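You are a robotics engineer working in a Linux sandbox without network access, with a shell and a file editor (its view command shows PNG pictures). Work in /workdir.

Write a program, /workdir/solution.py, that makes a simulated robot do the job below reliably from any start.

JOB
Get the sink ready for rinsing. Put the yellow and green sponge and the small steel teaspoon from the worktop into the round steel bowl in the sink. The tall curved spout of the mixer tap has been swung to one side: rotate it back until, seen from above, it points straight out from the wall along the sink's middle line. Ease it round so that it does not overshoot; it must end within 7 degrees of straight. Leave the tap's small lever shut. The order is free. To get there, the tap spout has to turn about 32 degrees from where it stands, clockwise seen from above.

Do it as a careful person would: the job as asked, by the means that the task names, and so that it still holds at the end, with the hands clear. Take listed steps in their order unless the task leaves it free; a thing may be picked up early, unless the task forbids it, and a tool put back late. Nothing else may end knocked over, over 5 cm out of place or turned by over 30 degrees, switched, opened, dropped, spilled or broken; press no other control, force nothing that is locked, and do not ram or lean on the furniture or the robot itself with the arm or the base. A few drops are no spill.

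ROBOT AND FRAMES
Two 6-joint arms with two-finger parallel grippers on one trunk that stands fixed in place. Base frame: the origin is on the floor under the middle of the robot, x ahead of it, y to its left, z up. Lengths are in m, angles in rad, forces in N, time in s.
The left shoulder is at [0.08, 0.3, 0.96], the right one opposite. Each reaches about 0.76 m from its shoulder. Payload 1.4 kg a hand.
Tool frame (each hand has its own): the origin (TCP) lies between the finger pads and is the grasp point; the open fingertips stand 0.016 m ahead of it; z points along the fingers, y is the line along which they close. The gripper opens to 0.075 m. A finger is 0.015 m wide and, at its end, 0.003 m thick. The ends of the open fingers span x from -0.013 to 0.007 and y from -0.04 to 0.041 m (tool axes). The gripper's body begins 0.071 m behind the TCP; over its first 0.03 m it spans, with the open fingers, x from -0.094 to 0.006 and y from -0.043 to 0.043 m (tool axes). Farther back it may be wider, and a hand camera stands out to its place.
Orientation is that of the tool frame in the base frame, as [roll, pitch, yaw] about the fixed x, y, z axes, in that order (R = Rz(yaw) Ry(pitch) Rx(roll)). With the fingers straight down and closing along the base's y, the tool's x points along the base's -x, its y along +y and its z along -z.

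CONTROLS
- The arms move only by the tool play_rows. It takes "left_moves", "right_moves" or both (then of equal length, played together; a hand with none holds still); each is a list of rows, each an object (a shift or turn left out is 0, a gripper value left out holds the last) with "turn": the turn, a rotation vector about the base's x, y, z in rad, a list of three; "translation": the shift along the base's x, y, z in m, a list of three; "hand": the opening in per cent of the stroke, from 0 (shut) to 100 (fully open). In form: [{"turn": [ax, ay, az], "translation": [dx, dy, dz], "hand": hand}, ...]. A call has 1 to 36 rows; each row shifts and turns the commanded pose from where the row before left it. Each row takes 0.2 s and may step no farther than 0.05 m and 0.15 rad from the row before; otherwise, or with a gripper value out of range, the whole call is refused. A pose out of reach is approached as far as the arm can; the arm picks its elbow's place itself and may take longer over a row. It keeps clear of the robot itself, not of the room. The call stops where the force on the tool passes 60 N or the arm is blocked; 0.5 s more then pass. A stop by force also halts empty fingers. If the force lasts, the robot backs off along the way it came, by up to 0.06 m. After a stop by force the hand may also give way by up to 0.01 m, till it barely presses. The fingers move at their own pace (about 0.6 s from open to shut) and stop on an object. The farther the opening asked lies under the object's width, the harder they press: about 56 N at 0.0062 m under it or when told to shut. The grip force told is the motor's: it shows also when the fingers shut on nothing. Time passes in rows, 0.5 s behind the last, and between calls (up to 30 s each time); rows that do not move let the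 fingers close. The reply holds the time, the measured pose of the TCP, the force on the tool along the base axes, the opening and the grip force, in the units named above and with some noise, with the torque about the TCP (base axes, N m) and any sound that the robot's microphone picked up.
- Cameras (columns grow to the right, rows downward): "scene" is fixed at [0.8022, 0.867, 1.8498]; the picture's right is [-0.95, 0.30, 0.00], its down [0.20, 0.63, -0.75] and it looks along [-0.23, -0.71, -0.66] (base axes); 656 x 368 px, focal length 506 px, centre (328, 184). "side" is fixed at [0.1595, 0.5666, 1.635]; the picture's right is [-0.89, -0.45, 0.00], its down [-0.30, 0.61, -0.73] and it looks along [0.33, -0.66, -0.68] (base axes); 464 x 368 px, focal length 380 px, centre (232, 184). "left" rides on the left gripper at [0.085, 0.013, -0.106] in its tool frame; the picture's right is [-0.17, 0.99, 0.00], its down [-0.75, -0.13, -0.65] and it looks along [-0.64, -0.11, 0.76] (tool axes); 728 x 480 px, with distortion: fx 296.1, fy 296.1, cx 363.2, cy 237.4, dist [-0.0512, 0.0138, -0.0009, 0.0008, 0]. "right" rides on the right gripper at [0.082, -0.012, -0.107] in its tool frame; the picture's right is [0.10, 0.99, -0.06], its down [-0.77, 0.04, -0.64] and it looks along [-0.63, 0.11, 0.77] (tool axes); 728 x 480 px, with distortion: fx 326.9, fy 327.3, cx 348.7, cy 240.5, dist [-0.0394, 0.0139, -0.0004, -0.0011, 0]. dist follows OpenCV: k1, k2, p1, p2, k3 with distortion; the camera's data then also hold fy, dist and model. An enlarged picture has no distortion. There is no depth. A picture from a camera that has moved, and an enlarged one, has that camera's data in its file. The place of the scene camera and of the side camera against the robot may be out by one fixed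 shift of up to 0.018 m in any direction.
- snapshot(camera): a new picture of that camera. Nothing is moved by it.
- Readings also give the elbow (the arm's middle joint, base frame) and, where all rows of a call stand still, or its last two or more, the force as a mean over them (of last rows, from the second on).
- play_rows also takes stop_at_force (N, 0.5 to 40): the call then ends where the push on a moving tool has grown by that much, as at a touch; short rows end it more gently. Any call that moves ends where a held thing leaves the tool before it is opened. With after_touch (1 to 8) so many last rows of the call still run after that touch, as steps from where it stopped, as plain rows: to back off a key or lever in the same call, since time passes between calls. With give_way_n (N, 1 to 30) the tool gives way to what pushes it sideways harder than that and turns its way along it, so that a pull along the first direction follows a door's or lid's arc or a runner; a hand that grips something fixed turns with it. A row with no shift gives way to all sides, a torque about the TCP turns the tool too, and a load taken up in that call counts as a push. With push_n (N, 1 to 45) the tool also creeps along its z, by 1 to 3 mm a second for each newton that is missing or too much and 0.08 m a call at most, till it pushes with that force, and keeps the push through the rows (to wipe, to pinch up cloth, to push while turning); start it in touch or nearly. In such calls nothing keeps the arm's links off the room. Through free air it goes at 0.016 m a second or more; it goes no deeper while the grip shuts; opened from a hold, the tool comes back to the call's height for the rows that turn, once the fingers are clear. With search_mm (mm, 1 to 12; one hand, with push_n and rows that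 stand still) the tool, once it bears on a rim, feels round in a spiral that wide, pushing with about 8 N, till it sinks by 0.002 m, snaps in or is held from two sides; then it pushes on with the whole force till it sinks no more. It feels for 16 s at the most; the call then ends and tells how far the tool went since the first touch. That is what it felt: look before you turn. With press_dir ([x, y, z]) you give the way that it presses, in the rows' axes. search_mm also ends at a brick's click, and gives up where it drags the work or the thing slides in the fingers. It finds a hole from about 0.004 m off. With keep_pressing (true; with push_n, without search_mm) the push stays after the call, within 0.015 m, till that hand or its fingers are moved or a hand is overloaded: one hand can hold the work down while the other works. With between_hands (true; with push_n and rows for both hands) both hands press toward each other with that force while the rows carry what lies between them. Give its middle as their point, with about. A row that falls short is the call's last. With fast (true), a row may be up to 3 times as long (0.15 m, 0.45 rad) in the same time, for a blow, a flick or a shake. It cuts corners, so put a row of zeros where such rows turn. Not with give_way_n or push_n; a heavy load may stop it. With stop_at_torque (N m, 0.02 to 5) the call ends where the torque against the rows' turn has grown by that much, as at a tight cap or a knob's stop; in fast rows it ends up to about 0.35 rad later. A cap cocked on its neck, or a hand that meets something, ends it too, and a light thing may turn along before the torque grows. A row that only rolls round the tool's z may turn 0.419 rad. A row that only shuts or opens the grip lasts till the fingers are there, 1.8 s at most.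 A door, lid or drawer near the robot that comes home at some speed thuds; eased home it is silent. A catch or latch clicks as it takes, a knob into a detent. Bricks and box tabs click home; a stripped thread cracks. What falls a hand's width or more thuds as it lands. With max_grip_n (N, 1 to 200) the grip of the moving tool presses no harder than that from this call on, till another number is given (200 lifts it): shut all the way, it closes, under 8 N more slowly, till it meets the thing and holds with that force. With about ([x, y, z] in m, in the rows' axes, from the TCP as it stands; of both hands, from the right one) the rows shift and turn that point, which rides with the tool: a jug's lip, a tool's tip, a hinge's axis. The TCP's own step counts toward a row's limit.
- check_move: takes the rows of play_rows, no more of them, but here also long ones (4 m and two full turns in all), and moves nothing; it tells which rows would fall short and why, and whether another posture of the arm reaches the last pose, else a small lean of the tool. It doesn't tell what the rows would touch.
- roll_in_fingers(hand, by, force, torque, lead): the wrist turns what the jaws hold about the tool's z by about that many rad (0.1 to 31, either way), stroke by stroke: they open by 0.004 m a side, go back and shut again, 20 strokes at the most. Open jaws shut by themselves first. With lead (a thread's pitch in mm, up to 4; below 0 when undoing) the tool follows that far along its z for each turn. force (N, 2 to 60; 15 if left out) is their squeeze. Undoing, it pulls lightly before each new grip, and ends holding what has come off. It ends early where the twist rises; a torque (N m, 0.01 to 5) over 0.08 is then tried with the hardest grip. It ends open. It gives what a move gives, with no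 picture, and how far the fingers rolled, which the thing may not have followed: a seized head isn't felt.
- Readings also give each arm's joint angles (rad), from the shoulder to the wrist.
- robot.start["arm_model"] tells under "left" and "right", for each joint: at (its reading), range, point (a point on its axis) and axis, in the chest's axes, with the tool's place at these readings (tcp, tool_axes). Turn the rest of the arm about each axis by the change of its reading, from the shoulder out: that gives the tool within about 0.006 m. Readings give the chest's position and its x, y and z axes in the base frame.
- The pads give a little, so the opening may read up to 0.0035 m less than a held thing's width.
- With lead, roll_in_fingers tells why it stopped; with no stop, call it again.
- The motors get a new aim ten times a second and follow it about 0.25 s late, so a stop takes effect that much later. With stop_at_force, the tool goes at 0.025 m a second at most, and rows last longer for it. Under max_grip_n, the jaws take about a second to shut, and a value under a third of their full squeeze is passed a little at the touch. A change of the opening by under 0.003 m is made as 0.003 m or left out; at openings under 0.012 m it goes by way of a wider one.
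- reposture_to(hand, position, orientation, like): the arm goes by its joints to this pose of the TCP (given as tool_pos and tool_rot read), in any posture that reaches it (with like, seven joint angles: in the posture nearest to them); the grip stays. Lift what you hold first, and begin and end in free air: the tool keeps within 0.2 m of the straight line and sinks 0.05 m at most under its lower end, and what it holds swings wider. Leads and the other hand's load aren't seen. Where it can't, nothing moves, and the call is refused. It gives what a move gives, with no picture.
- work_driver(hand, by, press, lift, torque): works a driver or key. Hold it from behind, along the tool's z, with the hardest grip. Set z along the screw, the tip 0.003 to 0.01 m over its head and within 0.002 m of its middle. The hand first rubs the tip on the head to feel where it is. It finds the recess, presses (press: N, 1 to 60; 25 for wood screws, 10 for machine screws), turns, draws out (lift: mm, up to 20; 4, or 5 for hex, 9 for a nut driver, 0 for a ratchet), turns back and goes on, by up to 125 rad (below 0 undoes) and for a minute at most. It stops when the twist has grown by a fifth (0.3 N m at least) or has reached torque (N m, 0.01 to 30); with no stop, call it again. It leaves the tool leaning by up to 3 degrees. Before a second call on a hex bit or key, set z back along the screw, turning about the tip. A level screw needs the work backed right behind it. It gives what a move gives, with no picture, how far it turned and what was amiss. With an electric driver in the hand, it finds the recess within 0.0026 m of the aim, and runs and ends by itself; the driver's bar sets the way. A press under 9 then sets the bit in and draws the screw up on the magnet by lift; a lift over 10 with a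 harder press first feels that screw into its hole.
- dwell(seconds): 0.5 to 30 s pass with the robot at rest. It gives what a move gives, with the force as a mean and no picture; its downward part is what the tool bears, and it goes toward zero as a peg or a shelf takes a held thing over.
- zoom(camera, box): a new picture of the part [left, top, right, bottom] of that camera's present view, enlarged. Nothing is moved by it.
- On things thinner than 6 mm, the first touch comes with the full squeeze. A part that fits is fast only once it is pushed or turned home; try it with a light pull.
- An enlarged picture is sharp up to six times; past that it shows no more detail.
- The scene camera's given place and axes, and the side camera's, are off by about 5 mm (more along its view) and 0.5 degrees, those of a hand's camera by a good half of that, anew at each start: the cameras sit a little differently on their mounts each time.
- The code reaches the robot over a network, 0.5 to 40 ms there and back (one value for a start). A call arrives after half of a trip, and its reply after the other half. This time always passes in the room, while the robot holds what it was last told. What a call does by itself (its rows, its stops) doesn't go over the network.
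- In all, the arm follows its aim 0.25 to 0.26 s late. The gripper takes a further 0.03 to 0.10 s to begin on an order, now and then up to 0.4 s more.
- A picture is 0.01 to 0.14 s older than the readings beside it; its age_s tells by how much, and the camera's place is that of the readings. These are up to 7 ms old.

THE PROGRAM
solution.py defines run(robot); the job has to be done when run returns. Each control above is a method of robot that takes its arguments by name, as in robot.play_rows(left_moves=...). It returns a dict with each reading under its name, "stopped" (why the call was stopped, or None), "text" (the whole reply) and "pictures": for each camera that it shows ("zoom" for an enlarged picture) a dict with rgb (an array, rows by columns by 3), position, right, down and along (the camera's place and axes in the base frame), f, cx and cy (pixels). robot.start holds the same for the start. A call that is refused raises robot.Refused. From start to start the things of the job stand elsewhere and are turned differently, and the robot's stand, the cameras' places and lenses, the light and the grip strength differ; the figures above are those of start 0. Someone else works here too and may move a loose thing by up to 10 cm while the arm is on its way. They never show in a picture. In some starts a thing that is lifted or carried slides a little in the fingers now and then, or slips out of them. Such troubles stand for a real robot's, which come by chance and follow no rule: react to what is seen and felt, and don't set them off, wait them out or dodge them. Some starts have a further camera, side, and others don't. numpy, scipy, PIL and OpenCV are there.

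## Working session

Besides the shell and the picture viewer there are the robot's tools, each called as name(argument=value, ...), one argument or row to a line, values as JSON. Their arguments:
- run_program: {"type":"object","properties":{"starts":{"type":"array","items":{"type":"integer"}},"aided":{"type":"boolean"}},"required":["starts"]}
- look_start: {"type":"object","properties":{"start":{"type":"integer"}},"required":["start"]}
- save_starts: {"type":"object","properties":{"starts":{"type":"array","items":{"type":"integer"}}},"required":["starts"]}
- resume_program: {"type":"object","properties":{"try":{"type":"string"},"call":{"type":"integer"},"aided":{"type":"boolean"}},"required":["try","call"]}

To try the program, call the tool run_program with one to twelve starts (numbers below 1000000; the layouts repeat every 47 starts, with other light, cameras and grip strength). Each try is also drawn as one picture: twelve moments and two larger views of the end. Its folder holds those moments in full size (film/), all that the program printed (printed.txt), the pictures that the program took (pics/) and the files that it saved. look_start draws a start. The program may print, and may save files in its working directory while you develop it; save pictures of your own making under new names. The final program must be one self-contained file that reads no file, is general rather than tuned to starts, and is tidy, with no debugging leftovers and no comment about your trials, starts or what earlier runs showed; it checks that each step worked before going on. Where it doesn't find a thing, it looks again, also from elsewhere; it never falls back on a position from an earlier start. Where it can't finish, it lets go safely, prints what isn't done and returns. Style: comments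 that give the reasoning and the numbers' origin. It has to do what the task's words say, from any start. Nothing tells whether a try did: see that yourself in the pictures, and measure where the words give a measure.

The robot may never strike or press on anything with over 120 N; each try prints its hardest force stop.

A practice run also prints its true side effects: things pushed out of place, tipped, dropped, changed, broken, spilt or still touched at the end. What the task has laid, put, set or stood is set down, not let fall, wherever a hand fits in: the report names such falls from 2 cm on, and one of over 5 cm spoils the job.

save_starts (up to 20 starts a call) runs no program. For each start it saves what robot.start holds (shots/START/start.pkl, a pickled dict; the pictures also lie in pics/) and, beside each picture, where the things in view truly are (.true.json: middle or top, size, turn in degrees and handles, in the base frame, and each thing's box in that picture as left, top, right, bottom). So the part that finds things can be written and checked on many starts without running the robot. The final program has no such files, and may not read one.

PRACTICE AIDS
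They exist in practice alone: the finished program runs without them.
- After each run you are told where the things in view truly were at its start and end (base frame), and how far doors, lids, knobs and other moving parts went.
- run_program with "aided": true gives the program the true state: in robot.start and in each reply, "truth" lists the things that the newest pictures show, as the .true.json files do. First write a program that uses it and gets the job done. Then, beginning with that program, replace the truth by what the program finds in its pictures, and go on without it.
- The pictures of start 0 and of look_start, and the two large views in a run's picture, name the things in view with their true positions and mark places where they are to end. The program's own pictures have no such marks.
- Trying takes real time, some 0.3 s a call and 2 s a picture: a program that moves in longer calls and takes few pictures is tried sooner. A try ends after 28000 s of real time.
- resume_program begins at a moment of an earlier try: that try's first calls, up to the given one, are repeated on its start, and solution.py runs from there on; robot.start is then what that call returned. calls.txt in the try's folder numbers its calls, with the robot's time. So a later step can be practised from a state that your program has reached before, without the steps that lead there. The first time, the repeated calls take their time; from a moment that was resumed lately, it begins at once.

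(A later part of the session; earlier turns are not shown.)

run_program(
  starts=[22,8,17,25],
  aided=true,
)

```text
start 22: the program ran to its end; ended at 477 s after 251 calls; force stops 0; side effects: none; picture: runs/013_start22/film.png
truly, at the start (base frame, m): sponge middle [0.478, 0.097, 0.93]; steel mixing bowl middle [0.663, 0.395, 0.806], turned -63.0 degrees; teaspoon middle [0.737, -0.014, 0.921], turned 17.0 degrees; tap spout middle [0.826, 0.463, 1.186], turned to 32.0 degrees (shut 0.0, open 60.0); dish brush middle [0.569, -0.311, 0.933], turned -59.0 degrees; top drawer middle [0.658, -0.156, 0.782], slid to 0.0 (shut 0.0, open 0.475); kettle switch middle [0.725, -0.231, 0.952], turned to 0.0 degrees (shut 0.0, open 14.0); kettle base cord middle [0.744, -0.375, 0.946]
truly, at the end (base frame, m): sponge middle [0.649, 0.4, 0.768]; steel mixing bowl middle [0.663, 0.395, 0.806], turned -63.0 degrees; teaspoon middle [0.651, 0.436, 0.782], turned -11.0 degrees; tap spout middle [0.809, 0.504, 1.186], turned to -1.0 degrees (shut 0.0, open 60.0); dish brush middle [0.569, -0.311, 0.933], turned -59.0 degrees
truly, parts that move: tap spout turns from 0 (shut) to 60 (open) degrees: 32 at the start, -1 to 33.5 on the way, -1 at the end; top drawer slides from 0 (shut) to 475 (open) mm: 0 at the start, 0 to 0 on the way, 0 at the end; kettle switch turns from 0 (shut) to 14 (open) degrees: 0 at the start, 0 to 0 on the way, 0 at the end; kettle lid turns from 0 (shut) to 82 (open) degrees: -0 at the start, -0 to -0 on the way, -0 at the end; spray bottle trigger turns from 0 (shut) to 20 (open) degrees: -0 at the start, -0 to -0 on the way, -0 at the end; washing-up liquid pump slides from 0 (shut) to 13 (open) mm: -0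 at the start, -0 to -0 on the way, -0 at the end; tap lever turns from 0 (shut) to 40 (open) degrees: 0 at the start, 0 to 0 on the way, 0 at the end; second drawer slides from 0 (shut) to 475 (open) mm: 0 at the start, 0 to 0 on the way, 0 at the end
Done: sponge into the bowl.
Done: teaspoon into the bowl.
Done: spout straight.

start 8: the program ran to its end; ended at 479 s after 254 calls; force stops 0; side effects: none; picture: runs/013_start8/film.png
truly, at the start (base frame, m): sponge middle [0.6, 0.074, 0.937]; steel mixing bowl middle [0.544, 0.593, 0.811], turned -58.0 degrees; teaspoon middle [0.678, 0.23, 0.927], turned -6.0 degrees; tap spout middle [0.638, 0.704, 1.198], turned to 32.0 degrees (shut 0.0, open 60.0)
truly, at the end (base frame, m): sponge middle [0.525, 0.574, 0.778]; steel mixing bowl middle [0.544, 0.593, 0.811], turned -58.0 degrees; teaspoon middle [0.524, 0.574, 0.8], turned 3.0 degrees; tap spout middle [0.601, 0.728, 1.198], turned to -0.6 degrees (shut 0.0, open 60.0)
truly, parts that move: tap spout turns from 0 (shut) to 60 (open) degrees: 32 at the start, -0.6 to 32 on the way, -0.6 at the end; spray bottle trigger turns from 0 (shut) to 20 (open) degrees: -0 at the start, -0 to -0 on the way, -0 at the end; top drawer slides from 0 (shut) to 485 (open) mm: 0 at the start, 0 to 0 on the way, 0 at the end; kettle switch turns from 0 (shut) to 14 (open) degrees: 0 at the start, 0 to 0 on the way, 0 at the end; kettle lid turns from 0 (shut) to 82 (open) degrees: -0 at the start, -0 to -0 on the way, -0 at the end; washing-up liquid pump slides from 0 (shut) to 13 (open) mm: -0 at the start, -0 to -0 on the way, -0 at the end; tap lever turns from 0 (shut) to 40 (open) degrees: 0 at the start, 0 to 0 on the way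, 0 at the end; second drawer slides from 0 (shut) to 485 (open) mm: 0 at the start, 0 to 0 on the way, 0 at the end
Done: sponge into the bowl.
Done: teaspoon into the bowl.
Done: spout straight.

start 17: the program ran to its end; ended at 469 s after 240 calls; force stops 0; side effects: none; picture: runs/013_start17/film.png
truly, at the start (base frame, m): sponge middle [0.491, -0.136, 0.9]; steel mixing bowl middle [0.595, 0.178, 0.779], turned 153.0 degrees; teaspoon middle [0.634, -0.076, 0.891], turned -15.0 degrees; tap spout middle [0.795, 0.203, 1.15], turned to 32.0 degrees (shut 0.0, open 60.0); dish brush middle [0.548, -0.473, 0.904], turned -99.0 degrees; top drawer middle [0.625, -0.4, 0.756], slid to 0.0 (shut 0.0, open 0.463); plug middle [0.828, 0.441, 0.9], turned -82.0 degrees; tap lever middle [0.861, 0.192, 0.954], turned to 0.0 degrees (shut 0.0, open 40.0); spray bottle middle [0.683, -0.173, 1.016], turned -120.0 degrees; second drawer middle [0.625, -0.4, 0.616], slid to 0.0 (shut 0.0, open 0.463)
truly, at the end (base frame, m): sponge middle [0.581, 0.192, 0.745]; steel mixing bowl middle [0.595, 0.178, 0.779], turned 153.0 degrees; teaspoon middle [0.59, 0.212, 0.767], turned -48.0 degrees; tap spout middle [0.78, 0.239, 1.15], turned to 1.7 degrees (shut 0.0, open 60.0); dish brush middle [0.548, -0.473, 0.904], turned -99.0 degrees
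truly, parts that move: tap spout turns from 0 (shut) to 60 (open) degrees: 32 at the start, 1.5 to 33.6 on the way, 1.7 at the end; top drawer slides from 0 (shut) to 463 (open) mm: 0 at the start, 0 to 0 on the way, 0 at the end; tap lever turns from 0 (shut) to 40 (open) degrees: 0 at the start, 0 to 0 on the way, 0 at the end; second drawer slides from 0 (shut) to 463 (open) mm: 0 at the start, 0 to 0 on the way, 0 at the end; spray bottle trigger turns from 0 (shut) to 20 (open) degrees: -0 at the start, -0 to -0 on the way, -0 at the end; washing-up liquid pump slides from 0 (shut) to 13 (open) mm: -0 at the start, -0 to -0 on the way, -0 at the end; kettle switch turns from 0 (shut) to 14 (open) degrees: 0 at the start, 0 to 0 on the way, 0 at the end; left sink cupboard door turns from 0 (shut) to 94 (open) degrees: 0 at the start, 0 to 0 on the way, 0 at the end
Done: sponge into the bowl.
Trying again: the left hand does not see the teaspoon where it was.
Trying again: the left arm was stopped: stopped in row 10 (left hand): the held thing left the tool; the commanded pose is now the measured one.
Done: teaspoon into the bowl.
Done: spout straight.

start 25: the program ran to its end; ended at 93 s after 42 calls; force stops 0; side effects: none; picture: runs/013_start25/film.png
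truly, at the start (base frame, m): sponge middle [0.439, -0.168, 0.919]; steel mixing bowl middle [0.662, 0.2, 0.795], turned -96.0 degrees; teaspoon middle [0.528, -0.233, 0.91], turned -82.0 degrees; tap spout middle [0.864, 0.111, 1.175], turned to 32.0 degrees (shut 0.0, open 60.0); dish brush middle [0.477, -0.474, 0.923], turned -136.0 degrees; top drawer middle [0.604, -0.476, 0.771], slid to 0.0 (shut 0.0, open 0.475); spray bottle middle [0.693, -0.264, 1.038], turned -129.0 degrees; second drawer middle [0.604, -0.476, 0.628], slid to 0.0 (shut 0.0, open 0.475)
truly, at the end (base frame, m): sponge middle [0.439, -0.168, 0.919]; steel mixing bowl middle [0.662, 0.2, 0.795], turned -96.0 degrees; teaspoon middle [0.528, -0.233, 0.91], turned -82.0 degrees; tap spout middle [0.864, 0.111, 1.175], turned to 32.0 degrees (shut 0.0, open 60.0); dish brush middle [0.477, -0.474, 0.923], turned -136.0 degrees
truly, parts that move: tap spout turns from 0 (shut) to 60 (open) degrees: 32 at the start, 32 to 32 on the way, 32 at the end; top drawer slides from 0 (shut) to 475 (open) mm: 0 at the start, 0 to 0 on the way, 0 at the end; second drawer slides from 0 (shut) to 475 (open) mm: 0 at the start, 0 to 0 on the way, 0 at the end; spray bottle trigger turns from 0 (shut) to 20 (open) degrees: -0 at the start, -0 to -0 on the way, -0 at the end; kettle lid turns from 0 (shut) to 82 (open) degrees: -0 at the start, -0 to -0 on the way, -0 at the end; washing-up liquid pump slides from 0 (shut) to 13 (open) mm: -0 at the start, -0 to -0 on the way, -0 at the end; kettle switch turns from 0 (shut) to 14 (open) degrees: 0 at the start, 0 to 0 on the way, 0 at the end
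Nothing is done: a move of the left arm was refused: row 3 steps farther than a row can; nothing moved.
```

```bash
cd /workdir && ls && ls runs | tail -20 && wc -l src/*.py && cat src/g_arms.py
```

```text
dev
pics
runs
shots
solution.py
src
start0
006_start23
006_start25
006_start27
006_start5
007_start7
008_start0
009_start0
010_start0
010_start7
011_start16
011_start22
011_start7
011_start8
012_start16
012_start22
012_start7
013_start17
013_start22
013_start25
013_start8
  266 src/a_geometry.py
  231 src/b_sink.py
  276 src/c_worktop.py
  109 src/d_calibration.py
  135 src/e_room.py
  303 src/f_planner.py
   99 src/g_arms.py
  382 src/h_job.py
 1801 total
# ---------------------------------------------------------------- moving an arm

ROW_TIME, MOST_ROWS = 0.2, 36


class Arm:
    """Turns joint paths into rows. All here is as the robot reads it, without the offsets."""

    def __init__(self, robot, hand):
        self.robot, self.hand, self.reply = robot, hand, robot.start
        self.opening = self.width
        self.take_bearings()
        tcp, axes = self.pose
        camera = View(robot.start["pictures"][hand])
        self.mount = (camera.position - tcp) @ axes, axes.T @ camera.axes

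    @property
    def pose(self):
        return (np.array(self.reply[self.hand + "_tool_pos"], float),
                Rotation.from_euler("xyz", self.reply[self.hand + "_tool_rot"]).as_matrix())

    @property
    def width(self):
        return self.reply[self.hand + "_width"]

    def take_bearings(self):
        # aim is what the rows add up to: the pose of the joints in course, shifted by trim.
        self.aim, self.trim = self.pose, np.zeros(6)
        self.course = joints_for(self.hand, *self.aim)

    def send(self, rows, **options):
        try:
            self.reply = self.robot.play_rows(**{self.hand + "_moves": rows}, **options)
        except self.robot.Refused as refusal:
            raise Trouble(f"a move of the {self.hand} arm was refused: {refusal}") from refusal

    def play(self, tcps, axes):
        """Go through the poses, a row each. Two rows at the end let the arm come to rest."""
        poses = list(zip(tcps, axes))
        poses += poses[-1:] * 2
        while poses:
            batch = poses[:MOST_ROWS]
            self.send([{"translation": (tcp - before[0]).tolist(),
                        "turn": turn_of(frame @ before[1].T).tolist()}
                       for before, (tcp, frame) in zip([self.aim] + batch, batch)])
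            self.aim, done = batch[-1], len(batch)
            if self.reply["stopped"]:
                self.take_bearings()
                raise Trouble(f"the {self.hand} arm was stopped: {self.reply['stopped']}")
            if "out of reach" in self.reply["text"]:
                # A row that falls short ends the call: go on from the next one.
                self.aim = self.pose
                done = np.argmin([length(tcp - self.aim[0]) for tcp, _ in batch]) + 1
            poses = poses[done:]

    def follow(self, waypoints, speed, trim=0.0):
        """Move through joint waypoints, starting and ending gently."""
        joints = chain([self.course, *waypoints], 0.004)
        # A radian of any joint takes as long as 0.3 m of the tool's way.
        steps = np.maximum(length(np.diff(Posture(self.hand, joints).tcp, axis=0)),
                           0.3 * length(np.diff(joints, axis=0)))
        clock = np.r_[0, np.cumsum(steps)] / speed
        pace = np.convolve(np.ones(int(clock[-1] / ROW_TIME) + 1), np.ones(3))
        shares = np.cumsum(pace) / pace.sum()
        posture = Posture(self.hand, xyz(*(np.interp(shares * clock[-1], clock, angles)
                                           for angles in joints.T)))
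        trims = self.trim + shares[:, None] * (trim - self.trim)
        self.play(posture.tcp + trims[:, :3], turned(trims[:, 3:]) @ posture.axes)
        self.course, self.trim = joints[-1], trims[-1]

    def steer(self, waypoints, speed, lead):
        """Move through waypoints, making up on each leg for what the one before fell short.

        Friction stops the soft joints up to a centimetre off. Corrected at rest they stick
        and then jump, but corrected on the way they follow. The aim runs ahead by lead at
        most, which limits the push: the arm gives about a millimetre for each newton or more.
        """
        trim, most = self.trim, np.repeat([lead, 4 * lead], 3)
        for waypoint in waypoints:
            self.follow([waypoint], speed, trim)
            tcp, axes = self.pose
            if length(self.aim[0] - tcp) > lead + 0.015:
                raise Trouble(f"something holds the {self.hand} hand back")
            trim = np.clip(np.r_[self.aim[0] - tcp, turn_of(self.aim[1] @ axes.T)], -most, most)

    def set_fingers(self, opening, force=200):
        self.send([{"hand": float(np.clip(100 * opening / STROKE, 0, 100))}, {}, {}, {}],
                  max_grip_n=force)
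        self.opening = max(opening, self.width)

    def rise(self):
        """Straight up to 1.02 m, over any worktop, before anything is known of the room."""
        tcp, axes = self.aim
        if tcp[2] < 1.0:
            # Far out, the arm reaches that height only with the fingers tilted outward.
            shares = np.linspace(0, 1, 12)[1:]
            self.play(tcp + shares[:, None] * (1.02 - tcp[2]) * UP,
                      about("y", -shares * (0.5 if tcp[0] > 0.35 else 0.1)) @ axes)
            self.course = joints_for(self.hand, *self.aim)
```

```bash
cd /workdir && cat src/h_job.py
```

```text
# ---------------------------------------------------------------------- the job

# Speeds of the tool in m/s: empty, with a load, near things, and with the spout.
FREE, LADEN, GENTLE, EASING = 0.16, 0.1, 0.04, 0.02
WORKTOP_SPOTS = combinations(np.arange(FRONT_EDGE, WALL, 0.02), np.arange(-0.8, 0.4, 0.02), [0])
RIGHT_OF_SINK = WORKTOP_SPOTS[(WORKTOP_SPOTS[:, 1] < -0.24) & (WORKTOP_SPOTS[:, 0] < -0.06)]
TAP_SPOTS = combinations(np.arange(-0.22, 0.04, 0.02), np.arange(-0.18, 0.08, 0.02),
                         np.arange(0.08, 0.39, 0.02))
BASIN_SPOTS = WORKTOP_SPOTS[outside_of(BASIN, WORKTOP_SPOTS) < -0.01] - 0.04 * UP
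# The squeeze for each thing, and the opening under which the fingers hold nothing.
GRIP_FORCE = {"sponge": 8, "teaspoon": 30, "spout": 8}
LEAST_WIDTH = {"sponge": 0.008, "teaspoon": 0.0012, "spout": 0.012}


class Job:
    def __init__(self, robot):
        self.robot = robot
        self.arms = {hand: Arm(robot, hand) for hand in ROOT}
        self.loads = dict.fromkeys(ROOT)
        self.room = Room()
        # The first and the latest top view of the scene camera.
        self.reference = self.scene = None
        self.calibration = self.planner = self.empty_bowl = None
        # The last thing that a hand's camera could not make out from close by.
        self.unseen = None

    # ---- moving

    def follow(self, hand, waypoints, speed):
        self.arms[hand].follow(waypoints - self.calibration.errors[hand][:6], speed)

    def steer(self, hand, waypoints, speed=GENTLE, lead=0.02):
        """From the first waypoint exactly to the last, checking the way at every half leg."""
        halves = (np.repeat(waypoints, 2, 0)[1:-1] + np.repeat(waypoints, 2, 0)[2:]) / 2
        self.arms[hand].steer(halves - self.calibration.errors[hand][:6], speed, lead)

    def travel(self, hand, goal):
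        arm, load = self.arms[hand], self.loads[hand]
        start = arm.course + self.calibration.errors[hand][:6]
        if length(goal - start) > 0.002:
            # Until it has been measured, a hand may be 3.5 cm from where it is read.
            margin = 0.025 if self.calibration.knows(hand) else 0.05
            corners = self.planner.path(hand, start, goal, arm.opening, load, margin)
            self.follow(hand, corners[1:], FREE if load is None else LADEN)

    def park(self, hand):
        self.travel(hand, PARKED + self.calibration.errors[hand][:6])

    def reach(self, hand, goal):
        self.park(OTHER[hand])
        self.travel(hand, goal)

    # ---- looking

    def snapshot(self, camera):
        return View(self.robot.snapshot(camera=camera)["pictures"][camera])

    def enlarged(self, camera, whole, spots, detail):
        """The part of a view that shows the spots, with about detail pixels a metre."""
        spots = spots[whole.shows(spots)]
        if len(spots) == 0:
            return whole
        frame = np.array(whole.rgb.shape[1::-1])
        size = np.rint(frame / np.clip(detail / np.median(whole.pixels_per_metre(spots)), 1.5, 6))
        pixels = whole.pixels(spots)
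        step = 0.9 * size
        counts = np.ptp(pixels, axis=0) // step + 1
        first = (pixels.min(0) + pixels.max(0) - counts * step) / 2
        tiles = []
        for index in np.unique((pixels - first) // step, axis=0):
            corner = np.clip(first + (index + 0.5) * step - size / 2, 0, frame - size).astype(int)
            box = [int(edge) for edge in (*corner, *corner + size)]
            tile = View(self.robot.zoom(camera=camera, box=box)["pictures"]["zoom"])
            tiles.append(tile.posed(whole.position, whole.axes))
        return stitched(whole, tiles)

    def scene_view(self, spots, detail):
        fitted = self.reference.view
        return self.enlarged("scene", self.snapshot("scene").posed(fitted.position, fitted.axes),
                             spots, detail)

    def camera_pose(self, hand):
        arm, calibration = self.arms[hand], self.calibration
        return calibration.camera(calibration.sink, calibration.errors[hand], hand,
                                  joints_for(hand, *arm.pose), arm.mount)

    def hand_view(self, hand):
        """A picture of the hand camera. Where it shows the speckle, it is posed by that and
        improves the calibration."""
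        arm = self.arms[hand]
        view = self.snapshot(hand).posed(*self.camera_pose(hand))
        measured = pose_on_speckle(self.reference, view,
                                   0.02 if self.calibration.knows(hand) > 1 else 0.055)
        if measured is None:
            return view
        self.calibration.add(hand, joints_for(hand, *arm.pose), arm.mount, *measured)
        return measured[0]

    def overview(self, hand, earlier):
        """The worktop right of the sink from well above, from a posture unlike the earlier ones."""
        spots = RIGHT_OF_SINK[::5]
        earlier.append(self.planner.viewpoint(
            hand, self.arms[hand].mount, spots,
            lambda _, steepness: np.minimum(steepness / 0.6, 1) / len(spots), 0.035, earlier))
        self.reach(hand, earlier[-1])
        return Top(self.enlarged(hand, self.hand_view(hand), RIGHT_OF_SINK, 1900))

    def look_at_scene(self):
        """A new top view with both arms out of the way; returns what is in the bowl."""
        for hand in ROOT:
            self.park(hand)
        self.scene = Top(self.scene_view(np.vstack([RIGHT_OF_SINK, BASIN_SPOTS]), 2400))
        self.note_bowl(find_bowl(self.scene.view))
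        contents = BowlPicture(self.scene, self.room.bowl)
        self.room.bed = contents.sponge(self.empty_bowl)
        return contents

    def note_bowl(self, bowl):
        if bowl is not None:
            self.room.bowl = bowl

    def map_worktop(self, tops):
        self.room.lying = {}
        for name, finder in FINDERS.items():
            for top in tops:
                known = self.room.lying.get(name)
                seen = finder(top, known)
                if seen and (known is None or seen.certainty > known.certainty):
                    self.room.lying[name] = seen
        self.room.carve(tops)

    # ---- getting ready

    def survey(self):
        """Take both arms out of the picture, and find the sink and what stands around it."""
        for arm in self.arms.values():
            arm.rise()
            arm.follow([PARKED], FREE)
        for _ in range(3):
            given = self.snapshot("scene")
            view, agreement = fit_camera(self.enlarged("scene", search_sink(given),
                                                       np.vstack([WORKTOP_SPOTS, TAP_SPOTS]), 2400))
            self.room.bowl, self.room.spout = find_bowl(view), find_spout([(view, 0.0015)])
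            if agreement > 0.5 and self.room.bowl is not None and self.room.spout is not None:
                break
        else:
            raise Trouble("the sink with its bowl and tap was not found")
        self.reference = self.scene = Top(view)
        self.calibration = Calibration(given, view)
        self.planner = Planner(self.room, self.calibration)
        self.empty_bowl = BowlPicture(self.scene, self.room.bowl)
        self.map_worktop([self.scene])

    def calibrate(self, hand):
        """Look closely at bare worktop from four postures that differ as much as may be."""
        bare = WORKTOP_SPOTS[self.reference.shows_bare(WORKTOP_SPOTS[None])[0]][::3]
        earlier = []
        while self.calibration.knows(hand) < 4 and len(earlier) < 8:
            # Full marks for 25 spots (3 dm²) seen as well as from 0.3 m straight above.
            earlier.append(self.planner.viewpoint(
                hand, self.arms[hand].mount, bare,
                lambda distance, steepness: np.clip(0.3 * steepness / distance, 0, 1) ** 2 / 25,
                0.03 if self.calibration.knows(hand) else 0.055, earlier))
            self.reach(hand, earlier[-1])
            self.hand_view(hand)
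        if not self.calibration.knows(hand):
            raise Trouble(f"the {hand} hand's camera could not be matched to the worktop")

    # ---- sponge and teaspoon

    def find(self, name):
        """Where a thing lies. The hands' cameras see what the bottles hide from the scene's."""
        tops, earlier = [self.scene], []
        for hand in ("right", "left", "right"):
            tops.append(self.overview(hand, earlier))
            self.map_worktop(tops)
            if name in self.room.lying and self.room.lying[name].certainty > Lying.SURE:
                break
        if name not in self.room.lying:
            raise Trouble(f"the {name} was not found on the worktop")
        return self.room.lying[name]

    def choose(self, thing):
        """The hand and the plan that get the thing into the bowl, or a step nearer to it."""
        planner, least, best = self.planner, np.inf, None
        # Laying it down and taking it anew weighs as four just tolerable things, dragging as ten.
        for extra, plan_for in ((0, planner.grip_for_bowl), (4, planner.grip_for_relay), (10, planner.drag)):
            for hand in ROOT if extra < least else ():
                plan = plan_for(hand, thing)
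                if plan.cost < min(WORKABLE, least - extra):
                    least, best = plan.cost + extra, (hand, plan)
        if best is None:
            raise Trouble(f"no hand can safely get at the {thing.name}")
        return best

    def sight(self, hand, thing):
        """The thing as the hand's camera sees it, and the same as the arm has to aim at it."""
        view = self.hand_view(hand)
        seen = FINDERS[thing.name](Top(view), thing)
        if seen is None:
            # The picture may cut it off, or be too flat: then the other cameras find it there again.
            whole = view.shows(placed(thing.position, thing.axes, 1.2 * thing_balls(thing)[:, :3])).all()
            again = self.unseen and thing.lies_as(self.unseen)
            self.unseen = seen = thing
            if thing.certainty < Lying.SURE or (whole and not again):
                raise Trouble(f"the {hand} hand does not see the {thing.name} where it was")
        # Its place counts from the camera, so what the calibration misses cancels.
        position, axes = self.camera_pose(hand)
        return seen, seen.moved(position + axes @ view.axes.T @ (seen.position - view.position), seen.axes)

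    def approach(self, thing):
        """Bring a hand just over the thing. Its camera checks twice on the way in that the
        thing still lies where the plan has it, and corrects the aim."""
        for _ in range(3):
            hand, plan = self.choose(thing)
            # The camera has to look between the fingers.
            self.arms[hand].set_fingers(max(plan.opening, 0.05))
            self.reach(hand, plan.joints[0])
            for last_look in (False, True):
                seen, target = self.sight(hand, thing)
                if not seen.lies_as(thing):
                    break
                plan = self.planner.aimed(hand, plan, target)
                if last_look:
                    return hand, plan
                self.steer(hand, plan.joints[:2])
            if seen.certainty < Lying.SURE:
                break
            thing = self.room.lying[thing.name] = seen
        raise Trouble(f"the {thing.name} does not stay where it was seen")

    def holds(self, hand, name):
        return LEAST_WIDTH[name] < self.arms[hand].width

    def check_grip(self, hand, name):
        if not self.holds(hand, name):
            raise Trouble(f"the {name} is not in the {hand} hand")

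    def take(self, hand, name, plan):
        self.arms[hand].set_fingers(0, GRIP_FORCE[name])
        self.loads[hand] = plan.load
        del self.room.lying[name]
        self.follow(hand, plan.joints[::-1], GENTLE)
        self.check_grip(hand, name)

    def lay(self, hand, name, joints, opening):
        """Carry the load along a way in, open the fingers where it rests, and back out."""
        self.travel(hand, joints[0])
        self.check_grip(hand, name)
        self.steer(hand, joints)
        self.check_grip(hand, name)
        self.arms[hand].set_fingers(opening)
        self.loads[hand] = None
        self.follow(hand, joints[::-1], LADEN)

    def lay_in_bowl(self, hand, name, plan):
        """The hand's own camera measures the bowl from just above: the margins in there are
        small, and the bowl may have been moved."""
        for _ in range(3):
            release = self.planner.release(hand, plan.load, plan.opening)
            if release.cost > WORKABLE:
                break
            self.travel(hand, release.joints[0])
            expected = self.room.bowl
            self.note_bowl(find_bowl(self.snapshot(hand).posed(*self.camera_pose(hand)), 0.016))
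            aimed = self.planner.releases(hand, plan.load, plan.opening, *release.numbers[:, None])
            if length(self.room.bowl - expected) < 0.025 and aimed.cost[0] < release.cost + 1.5:
                self.lay(hand, name, aimed.joints[0], plan.opening)
                return
        raise Trouble(f"the {hand} hand cannot get into the bowl")

    def transfer(self, name):
        """Lay the thing into the bowl, or bring it to where a hand can do that next."""
        hand, plan = self.approach(self.find(name))
        self.arms[hand].set_fingers(plan.opening)
        self.steer(hand, plan.joints[1:])
        if "drawn" in plan:
            ends = Posture(hand, np.array([plan.joints[-1], plan.drawn[-1]]))
            self.follow(hand, joints_for(hand, np.linspace(*ends.tcp, 6), ends.axes[0]), EASING)
            self.follow(hand, plan.drawn[::-1], GENTLE)
            del self.room.lying[name]
            return
        try:
            self.take(hand, name, plan)
            if "down" in plan:
                self.lay(hand, name, plan.down, plan.opening)
            else:
                self.lay_in_bowl(hand, name, plan)
        except Trouble:
            if self.loads[hand] is not None and self.holds(hand, name):
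                self.lay(hand, name, plan.joints, plan.opening)
            raise
        finally:
            self.loads[hand] = None

    def put_in_bowl(self, name):
        before = BowlPicture(self.scene, self.room.bowl)
        for _ in range(7):
            try:
                self.transfer(name)
            except Trouble as trouble:
                print(f"Trying again: {trouble}.")
            contents = self.look_at_scene()
            inside = self.room.bed is not None if name == "sponge" else contents.shows_more_than(before)
            outside = FINDERS[name](self.scene)
            if inside and not (outside and outside.certainty > Lying.SURE):
                return
        raise Trouble(f"the {name} is not seen in the bowl")

    # ---- the tap

    def measure_spout(self):
        views = []
        for hand in ROOT:
            self.park(hand)
        for hand in ROOT:
            whole = self.snapshot(hand).posed(*self.camera_pose(hand))
            views.append((self.enlarged(hand, whole, TAP_SPOTS, 1000), 0.012))
        angle = find_spout(views + [(self.scene_view(TAP_SPOTS, 1200), 0.0015)])
        if angle is None:
            raise Trouble("the spout was not found")
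        self.room.spout = angle
        return angle

    def swing_spout(self, angle):
        """Hold the spout lightly just above its mouth and lead it slowly round to straight."""
        plans = {hand: self.planner.sweep(hand, angle, 0.0) for hand in ROOT}
        hand = min(plans, key=lambda hand: plans[hand].cost)
        arm, joints = self.arms[hand], plans[hand].joints
        if plans[hand].cost > WORKABLE:
            raise Trouble("no hand reaches the spout")
        arm.set_fingers(SPOUT_OPENING)
        self.reach(hand, joints[0])
        try:
            self.steer(hand, np.linspace(*joints[:2], 3))
            arm.set_fingers(0, GRIP_FORCE["spout"])
            self.check_grip(hand, "spout")
            unloaded = arm.trim
            self.steer(hand, joints[1:-1], EASING, lead=0.05)
            self.room.spout = 0.0
            # The push is taken back first, or the hand would spring on as it opens.
            arm.follow([arm.course], GENTLE, unloaded)
        finally:
            # Wherever the hand has got to, it leaves straight back along its fingers.
            arm.set_fingers(SPOUT_OPENING)
            posture = Posture(hand, arm.course + self.calibration.errors[hand][:6])
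            self.follow(hand, joints_for(hand, posture.tcp - [[0.03], [0.06]] * posture.axes[:, 2],
                                         posture.axes), GENTLE)

    def straighten_spout(self):
        angle = self.measure_spout()
        for _ in range(4):
            # The cameras give the angle to about 2 degrees; 7 are allowed.
            if abs(angle) < np.radians(3.1):
                return
            try:
                self.swing_spout(angle)
            except Trouble as trouble:
                print(f"Trying again: {trouble}.")
            angle = self.measure_spout()
        if abs(angle) > np.radians(5):
            raise Trouble(f"the spout stands {np.degrees(angle):.0f} degrees off straight")


def run(robot):
    job = Job(robot)
    try:
        job.survey()
        for hand in ("right", "left"):
            job.calibrate(hand)
    except Trouble as trouble:
        print(f"Nothing is done: {trouble}.")
        return
    steps = {"sponge into the bowl": lambda: job.put_in_bowl("sponge"),
             "teaspoon into the bowl": lambda: job.put_in_bowl("teaspoon"),
             "spout straight": job.straighten_spout}
    for title, step in steps.items():
        try:
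            step()
            print(f"Done: {title}.")
        except Trouble as trouble:
            print(f"Not done: {title}, since {trouble}.")
```

```bash
cd /workdir && tail -30 runs/013_start25/trace.txt | cut -c1-260; cat dev/hooks.py
```

```text
  13 fit 0.84
  13 bowl [-267.    35.5 -167.5]
  13 spout 32.5 32.5/0.58 true 32.0
  13 find sponge (array([-473. , -331.1]), 46) err [-0.2  1.8] [0.82]
  13 find teaspoon (array([-382.1, -392.4]), -79) err [0.4 1. ] [0.84, 0.28, 0.21]
  30 speckle [ 18.6 -15.9  -9.6] [-0.7  6.4 -1.7] sd 0.3
  30   cal right 1 0.6 [-21.8   4.9   3.8   9.2   1.6] [-0.8  0.9  0.3  5.2  1.1  1.2]
  36 speckle [-1.7 -1.7  5.2] [-0.2 -0.6  0.7] sd 0.3
  36   cal right 2 1.4 [-24.3   7.1   4.1   6.1   5.6] [0.  0.2 0.3 6.1 0.8 2.1]
  36    detour right 3.1 vs 3.0
  48 speckle [-0.7  0.2  1.2] [-0.3  1.1  0.1] sd 0.4
  48   cal right 3 1.4 [-25.4   7.1   4.1   5.5   5.3] [0.2 0.1 0.3 6.8 0.8 2.3]
  58 speckle [ 0.6 -2.8 -2.3] [ 0.3 -0.1  0. ] sd 0.3
  58   cal right 4 1.4 [-27.6   7.6   5.8   4.4   5. ] [ 0.4 -0.3  0.6  6.9  0.8  2.6]
  68 speckle [-39.    4.5   7.4] [-1.5 -1.8  0.9] sd 0.3
  68   cal left 1 1.8 [-18.3 -15.7   6.5 -20.7  -2.6] [ 0.3 -3.   0.2  1.7 -1.8 -0. ]
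  74 speckle [-24.8 -10.4 -11.8] [-0.8 -0.8 -0.1] sd 0.3
  74   cal left 2 2.2 [-14.4 -33.5   7.3 -36.2 -12.7] [-1.8 -1.8  0.8 -0.3 -1.4 -1.2]
  74    detour left 3.8 vs 3.8
  89 speckle [-1.1  2.6  1.7] [ 0.4 -0.4 -0.3] sd 0.3
  89   cal left 3 1.6 [-13.9 -34.7   6.6 -37.7 -13.4] [-1.7 -1.6  0.7 -0.6 -1.5 -0.9]
  89    detour left 3.7 vs 3.4
  89 TROUBLE a move of the left arm was refused: row 3 steps farther than a row can; nothing moved
  89 real 129s


# ======================= DEV HOOKS (not part of the final program) =======================
import pickle as _pk, time as _tm, traceback as _tb, functools as _ft
np.set_printoptions(precision=1, suppress=True, linewidth=200)
_S = dict(job=None, truth={}, views=[], clock=0, t0=_tm.time())
def _p(*a):
    with open('trace.txt', 'a') as f: print('%4.0f' % _S['clock'], *a, file=f)
class _Rob:
    def __init__(s, r): s.r = r; s.start = r.start; s.Refused = r.Refused; s.note(r.start)
    def note(s, x):
        for t in x.get('truth') or []: _S['truth'][t['name']] = t
        _S['clock'] = x.get('clock', _S['clock']); return x
    def __getattr__(s, n): return lambda **k: s.note(getattr(s.r, n)(**k))
def _T():
    if 'T' not in _S:
        try:
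            T = _S['truth']; sp = T['tap spout']; pv = np.array(sp['pivot']); v = np.array(sp['handles'][0]) - pv
            _S['T'] = Sink(pv[0], pv[1], T['teaspoon']['foot_top_z'][0], np.arctan2(-v[1], -v[0]) - np.radians(sp['now']), (sp['centre'][2] - T['steel mixing bowl']['foot_top_z'][0]) / 0.4357)
        except KeyError: return None
    return _S['T']
def _keep(tag, v):
    d = dict(v.__dict__); d['rgb'] = cv2.imencode('.jpg', v.rgb, [1, 97, cv2.IMWRITE_JPEG_SAMPLING_FACTOR, cv2.IMWRITE_JPEG_SAMPLING_FACTOR_444])[1]
    _S['views'].append((tag, _S['clock'], d, copy.deepcopy(_S['truth'])))
def _wrap(owner, name, after):
    f = owner[name] if isinstance(owner, dict) else getattr(owner, name)
    def g(*a, **k):
        r = f(*a, **k)
        try: after(r, *a, **k)
        except Exception: _tb.print_exc()
        return r
    owner.__setitem__(name, g) if isinstance(owner, dict) else setattr(owner, name, g)
def _found(name):
    def after(r, top, *a, **k):
        t = _S['truth'].get(name); e = ''
        if r and t and _T(): e = 'err %s' % ((r.position - _T().from_base(np.array(t['centre'])))[:2] * 1e3)
        _p('find', name, r and (r.position[:2] * 1e3, round(float(np.degrees(turn_of(r.axes)[2])))), e, sorted(_S.pop('like', []))[::-1][:3])
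    return after
for _n in list(FINDERS): _wrap(FINDERS, _n, _found(_n))
_wrap(globals(), 'best_on_grids', lambda r, f, *a: len(r[0]) == 3 and _S.setdefault('like', []).append(round(float(r[1]), 2)))
_wrap(globals(), 'fit_camera', lambda r, v: (_p('fit', '%.2f' % r[1]), _keep('ref', r[0])))
_wrap(globals(), 'find_bowl', lambda r, v, *d: _p('bowl', r is not None and r * 1e3, *d))
_wrap(globals(), 'spout_support', lambda r, v, a, d: _S.setdefault('sp', []).append('%.1f/%.2f' % (np.degrees(a[r.argmax()]), r.max())))
_wrap(globals(), 'find_spout', lambda r, v: _p('spout', r is not None and '%.1f' % np.degrees(r), *_S.pop('sp'), 'true', _S['truth'].get('tap spout', {}).get('now')))
_wrap(globals(), 'pose_on_speckle', lambda r, ref, v, d: _p('speckle', 'FAIL' if r is None else '%s %s sd %.1f' % ((r[0].position - v.position) * 1e3, np.degrees(turn_of(r[0].axes @ v.axes.T)), np.sqrt(np.trace(r[1][:3, :3])) * 1e3)))
_wrap(Calibration, 'add', lambda r, c, h, *a: _p('  cal', h, c.knows(h), '%.1f' % length(c.last), (c.sink.numbers - _T().numbers) * 1e3 if _T() else '', np.degrees(c.errors[h][:6])))
_wrap(Job, 'enlarged', lambda r, j, cam, *a: j.reference and _keep(cam + '+', r))
_wrap(Job, 'hand_view', lambda r, j, h: _keep(h, r))
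_wrap(Job, 'choose', lambda r, j, th, *a: _p('choose', th.name, r[0], 'relay' if 'down' in r[1] else 'drag' if 'drawn' in r[1] else 'direct', '%.1f' % r[1].cost, 'along %.0f pitch %.0f lean %.0f' % (r[1].numbers[0] * 1e3, *np.degrees(r[1].numbers[1:3]))))
_wrap(Planner, 'release', lambda r, *a: _p('release %.1f fall %.0f' % (r.cost, r.settling * 1e3), r.numbers[:2] * 1e3, np.degrees(r.numbers[2:5])))
_wrap(Planner, 'sweep', lambda r, p, h, *a: _p('sweep', h, '%.1f' % r.cost, np.degrees(r.numbers[:3]), r.numbers[3:] * 1e3))
_wrap(Planner, 'path', lambda r, p, h, *a: len(r) > 2 and _p('   detour', h, '%.1f vs %.1f' % (length(np.diff(r, axis=0)).sum(), length(r[-1] - r[0]))))
def _st(a):
    return 'miss %s %.1f F %s w %.1f' % ((a.pose[0] - Posture(a.hand, a.course).tcp) * 1e3, np.degrees(length(turn_of(a.pose[1] @ Posture(a.hand, a.course).axes.T))), np.array(a.reply[a.hand + '_force']), a.width * 1e3)
_wrap(Arm, 'follow', lambda r, a, w, sp, *k: sp < FREE and _p('   steer' if k else '   follow', a.hand, a.trim[:3] * 1e3 if k else sp, _st(a)))
_wrap(BowlPicture, 'sponge', lambda r, b, e: _p('bed', r is not None and r * 1e3, [int(np.sum(x & ~y)) for x, y in zip(b.colours, e.colours)]))
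_wrap(BowlPicture, 'shows_more_than', lambda r, b, e: _p('more', r))
def _fingers(r, a, o, f=200):
    _p('   fingers', a.hand, '%.0f' % (o * 1e3), f, _st(a), a.reply[a.hand + '_grasp_force'])
_wrap(Arm, 'set_fingers', _fingers)
def _snap(tag):
    def after(r, j, h, *a):
        _keep(tag, j.snapshot(h).posed(*j.camera_pose(h)))
    return after
if SNAPS: _wrap(Job, 'check_grip', _snap('grip'))
_wrap(Arm, 'send', lambda r, a, rows, **k: (a.reply['stopped'] or 'reach' in a.reply['text'] or 'sound' in a.reply['text'] or 'heard' in a.reply['text']) and _p('!!', [l for l in a.reply['text'].split('\n') if not l.startswith(('left_', 'right_', 'chest', 'clock'))]))
_wrap(Job, '__init__', lambda r, j, rob: _S.update(job=j))
Trouble.__init__ = lambda s, *a: (Exception.__init__(s, *a), _p('TROUBLE', *a))[0]
_run = run
def run(robot):
    try: _run(_Rob(robot))
    except Exception: print(_tb.format_exc()[-600:]); _p(_tb.format_exc())
    j = _S['job']
    _pk.dump(dict(views=_S['views'], T=_T() and _T().numbers, heights=j.room.heights, sightings=j.calibration and j.calibration.sightings, sink=j.calibration and j.calibration.sink.numbers, errors=j.calibration and j.calibration.errors, given=j.calibration and (j.calibration.given.position, j.calibration.given.axes)), open('log.pkl', 'wb'))
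    _p('real %.0fs' % (_tm.time() - _S['t0']))
```

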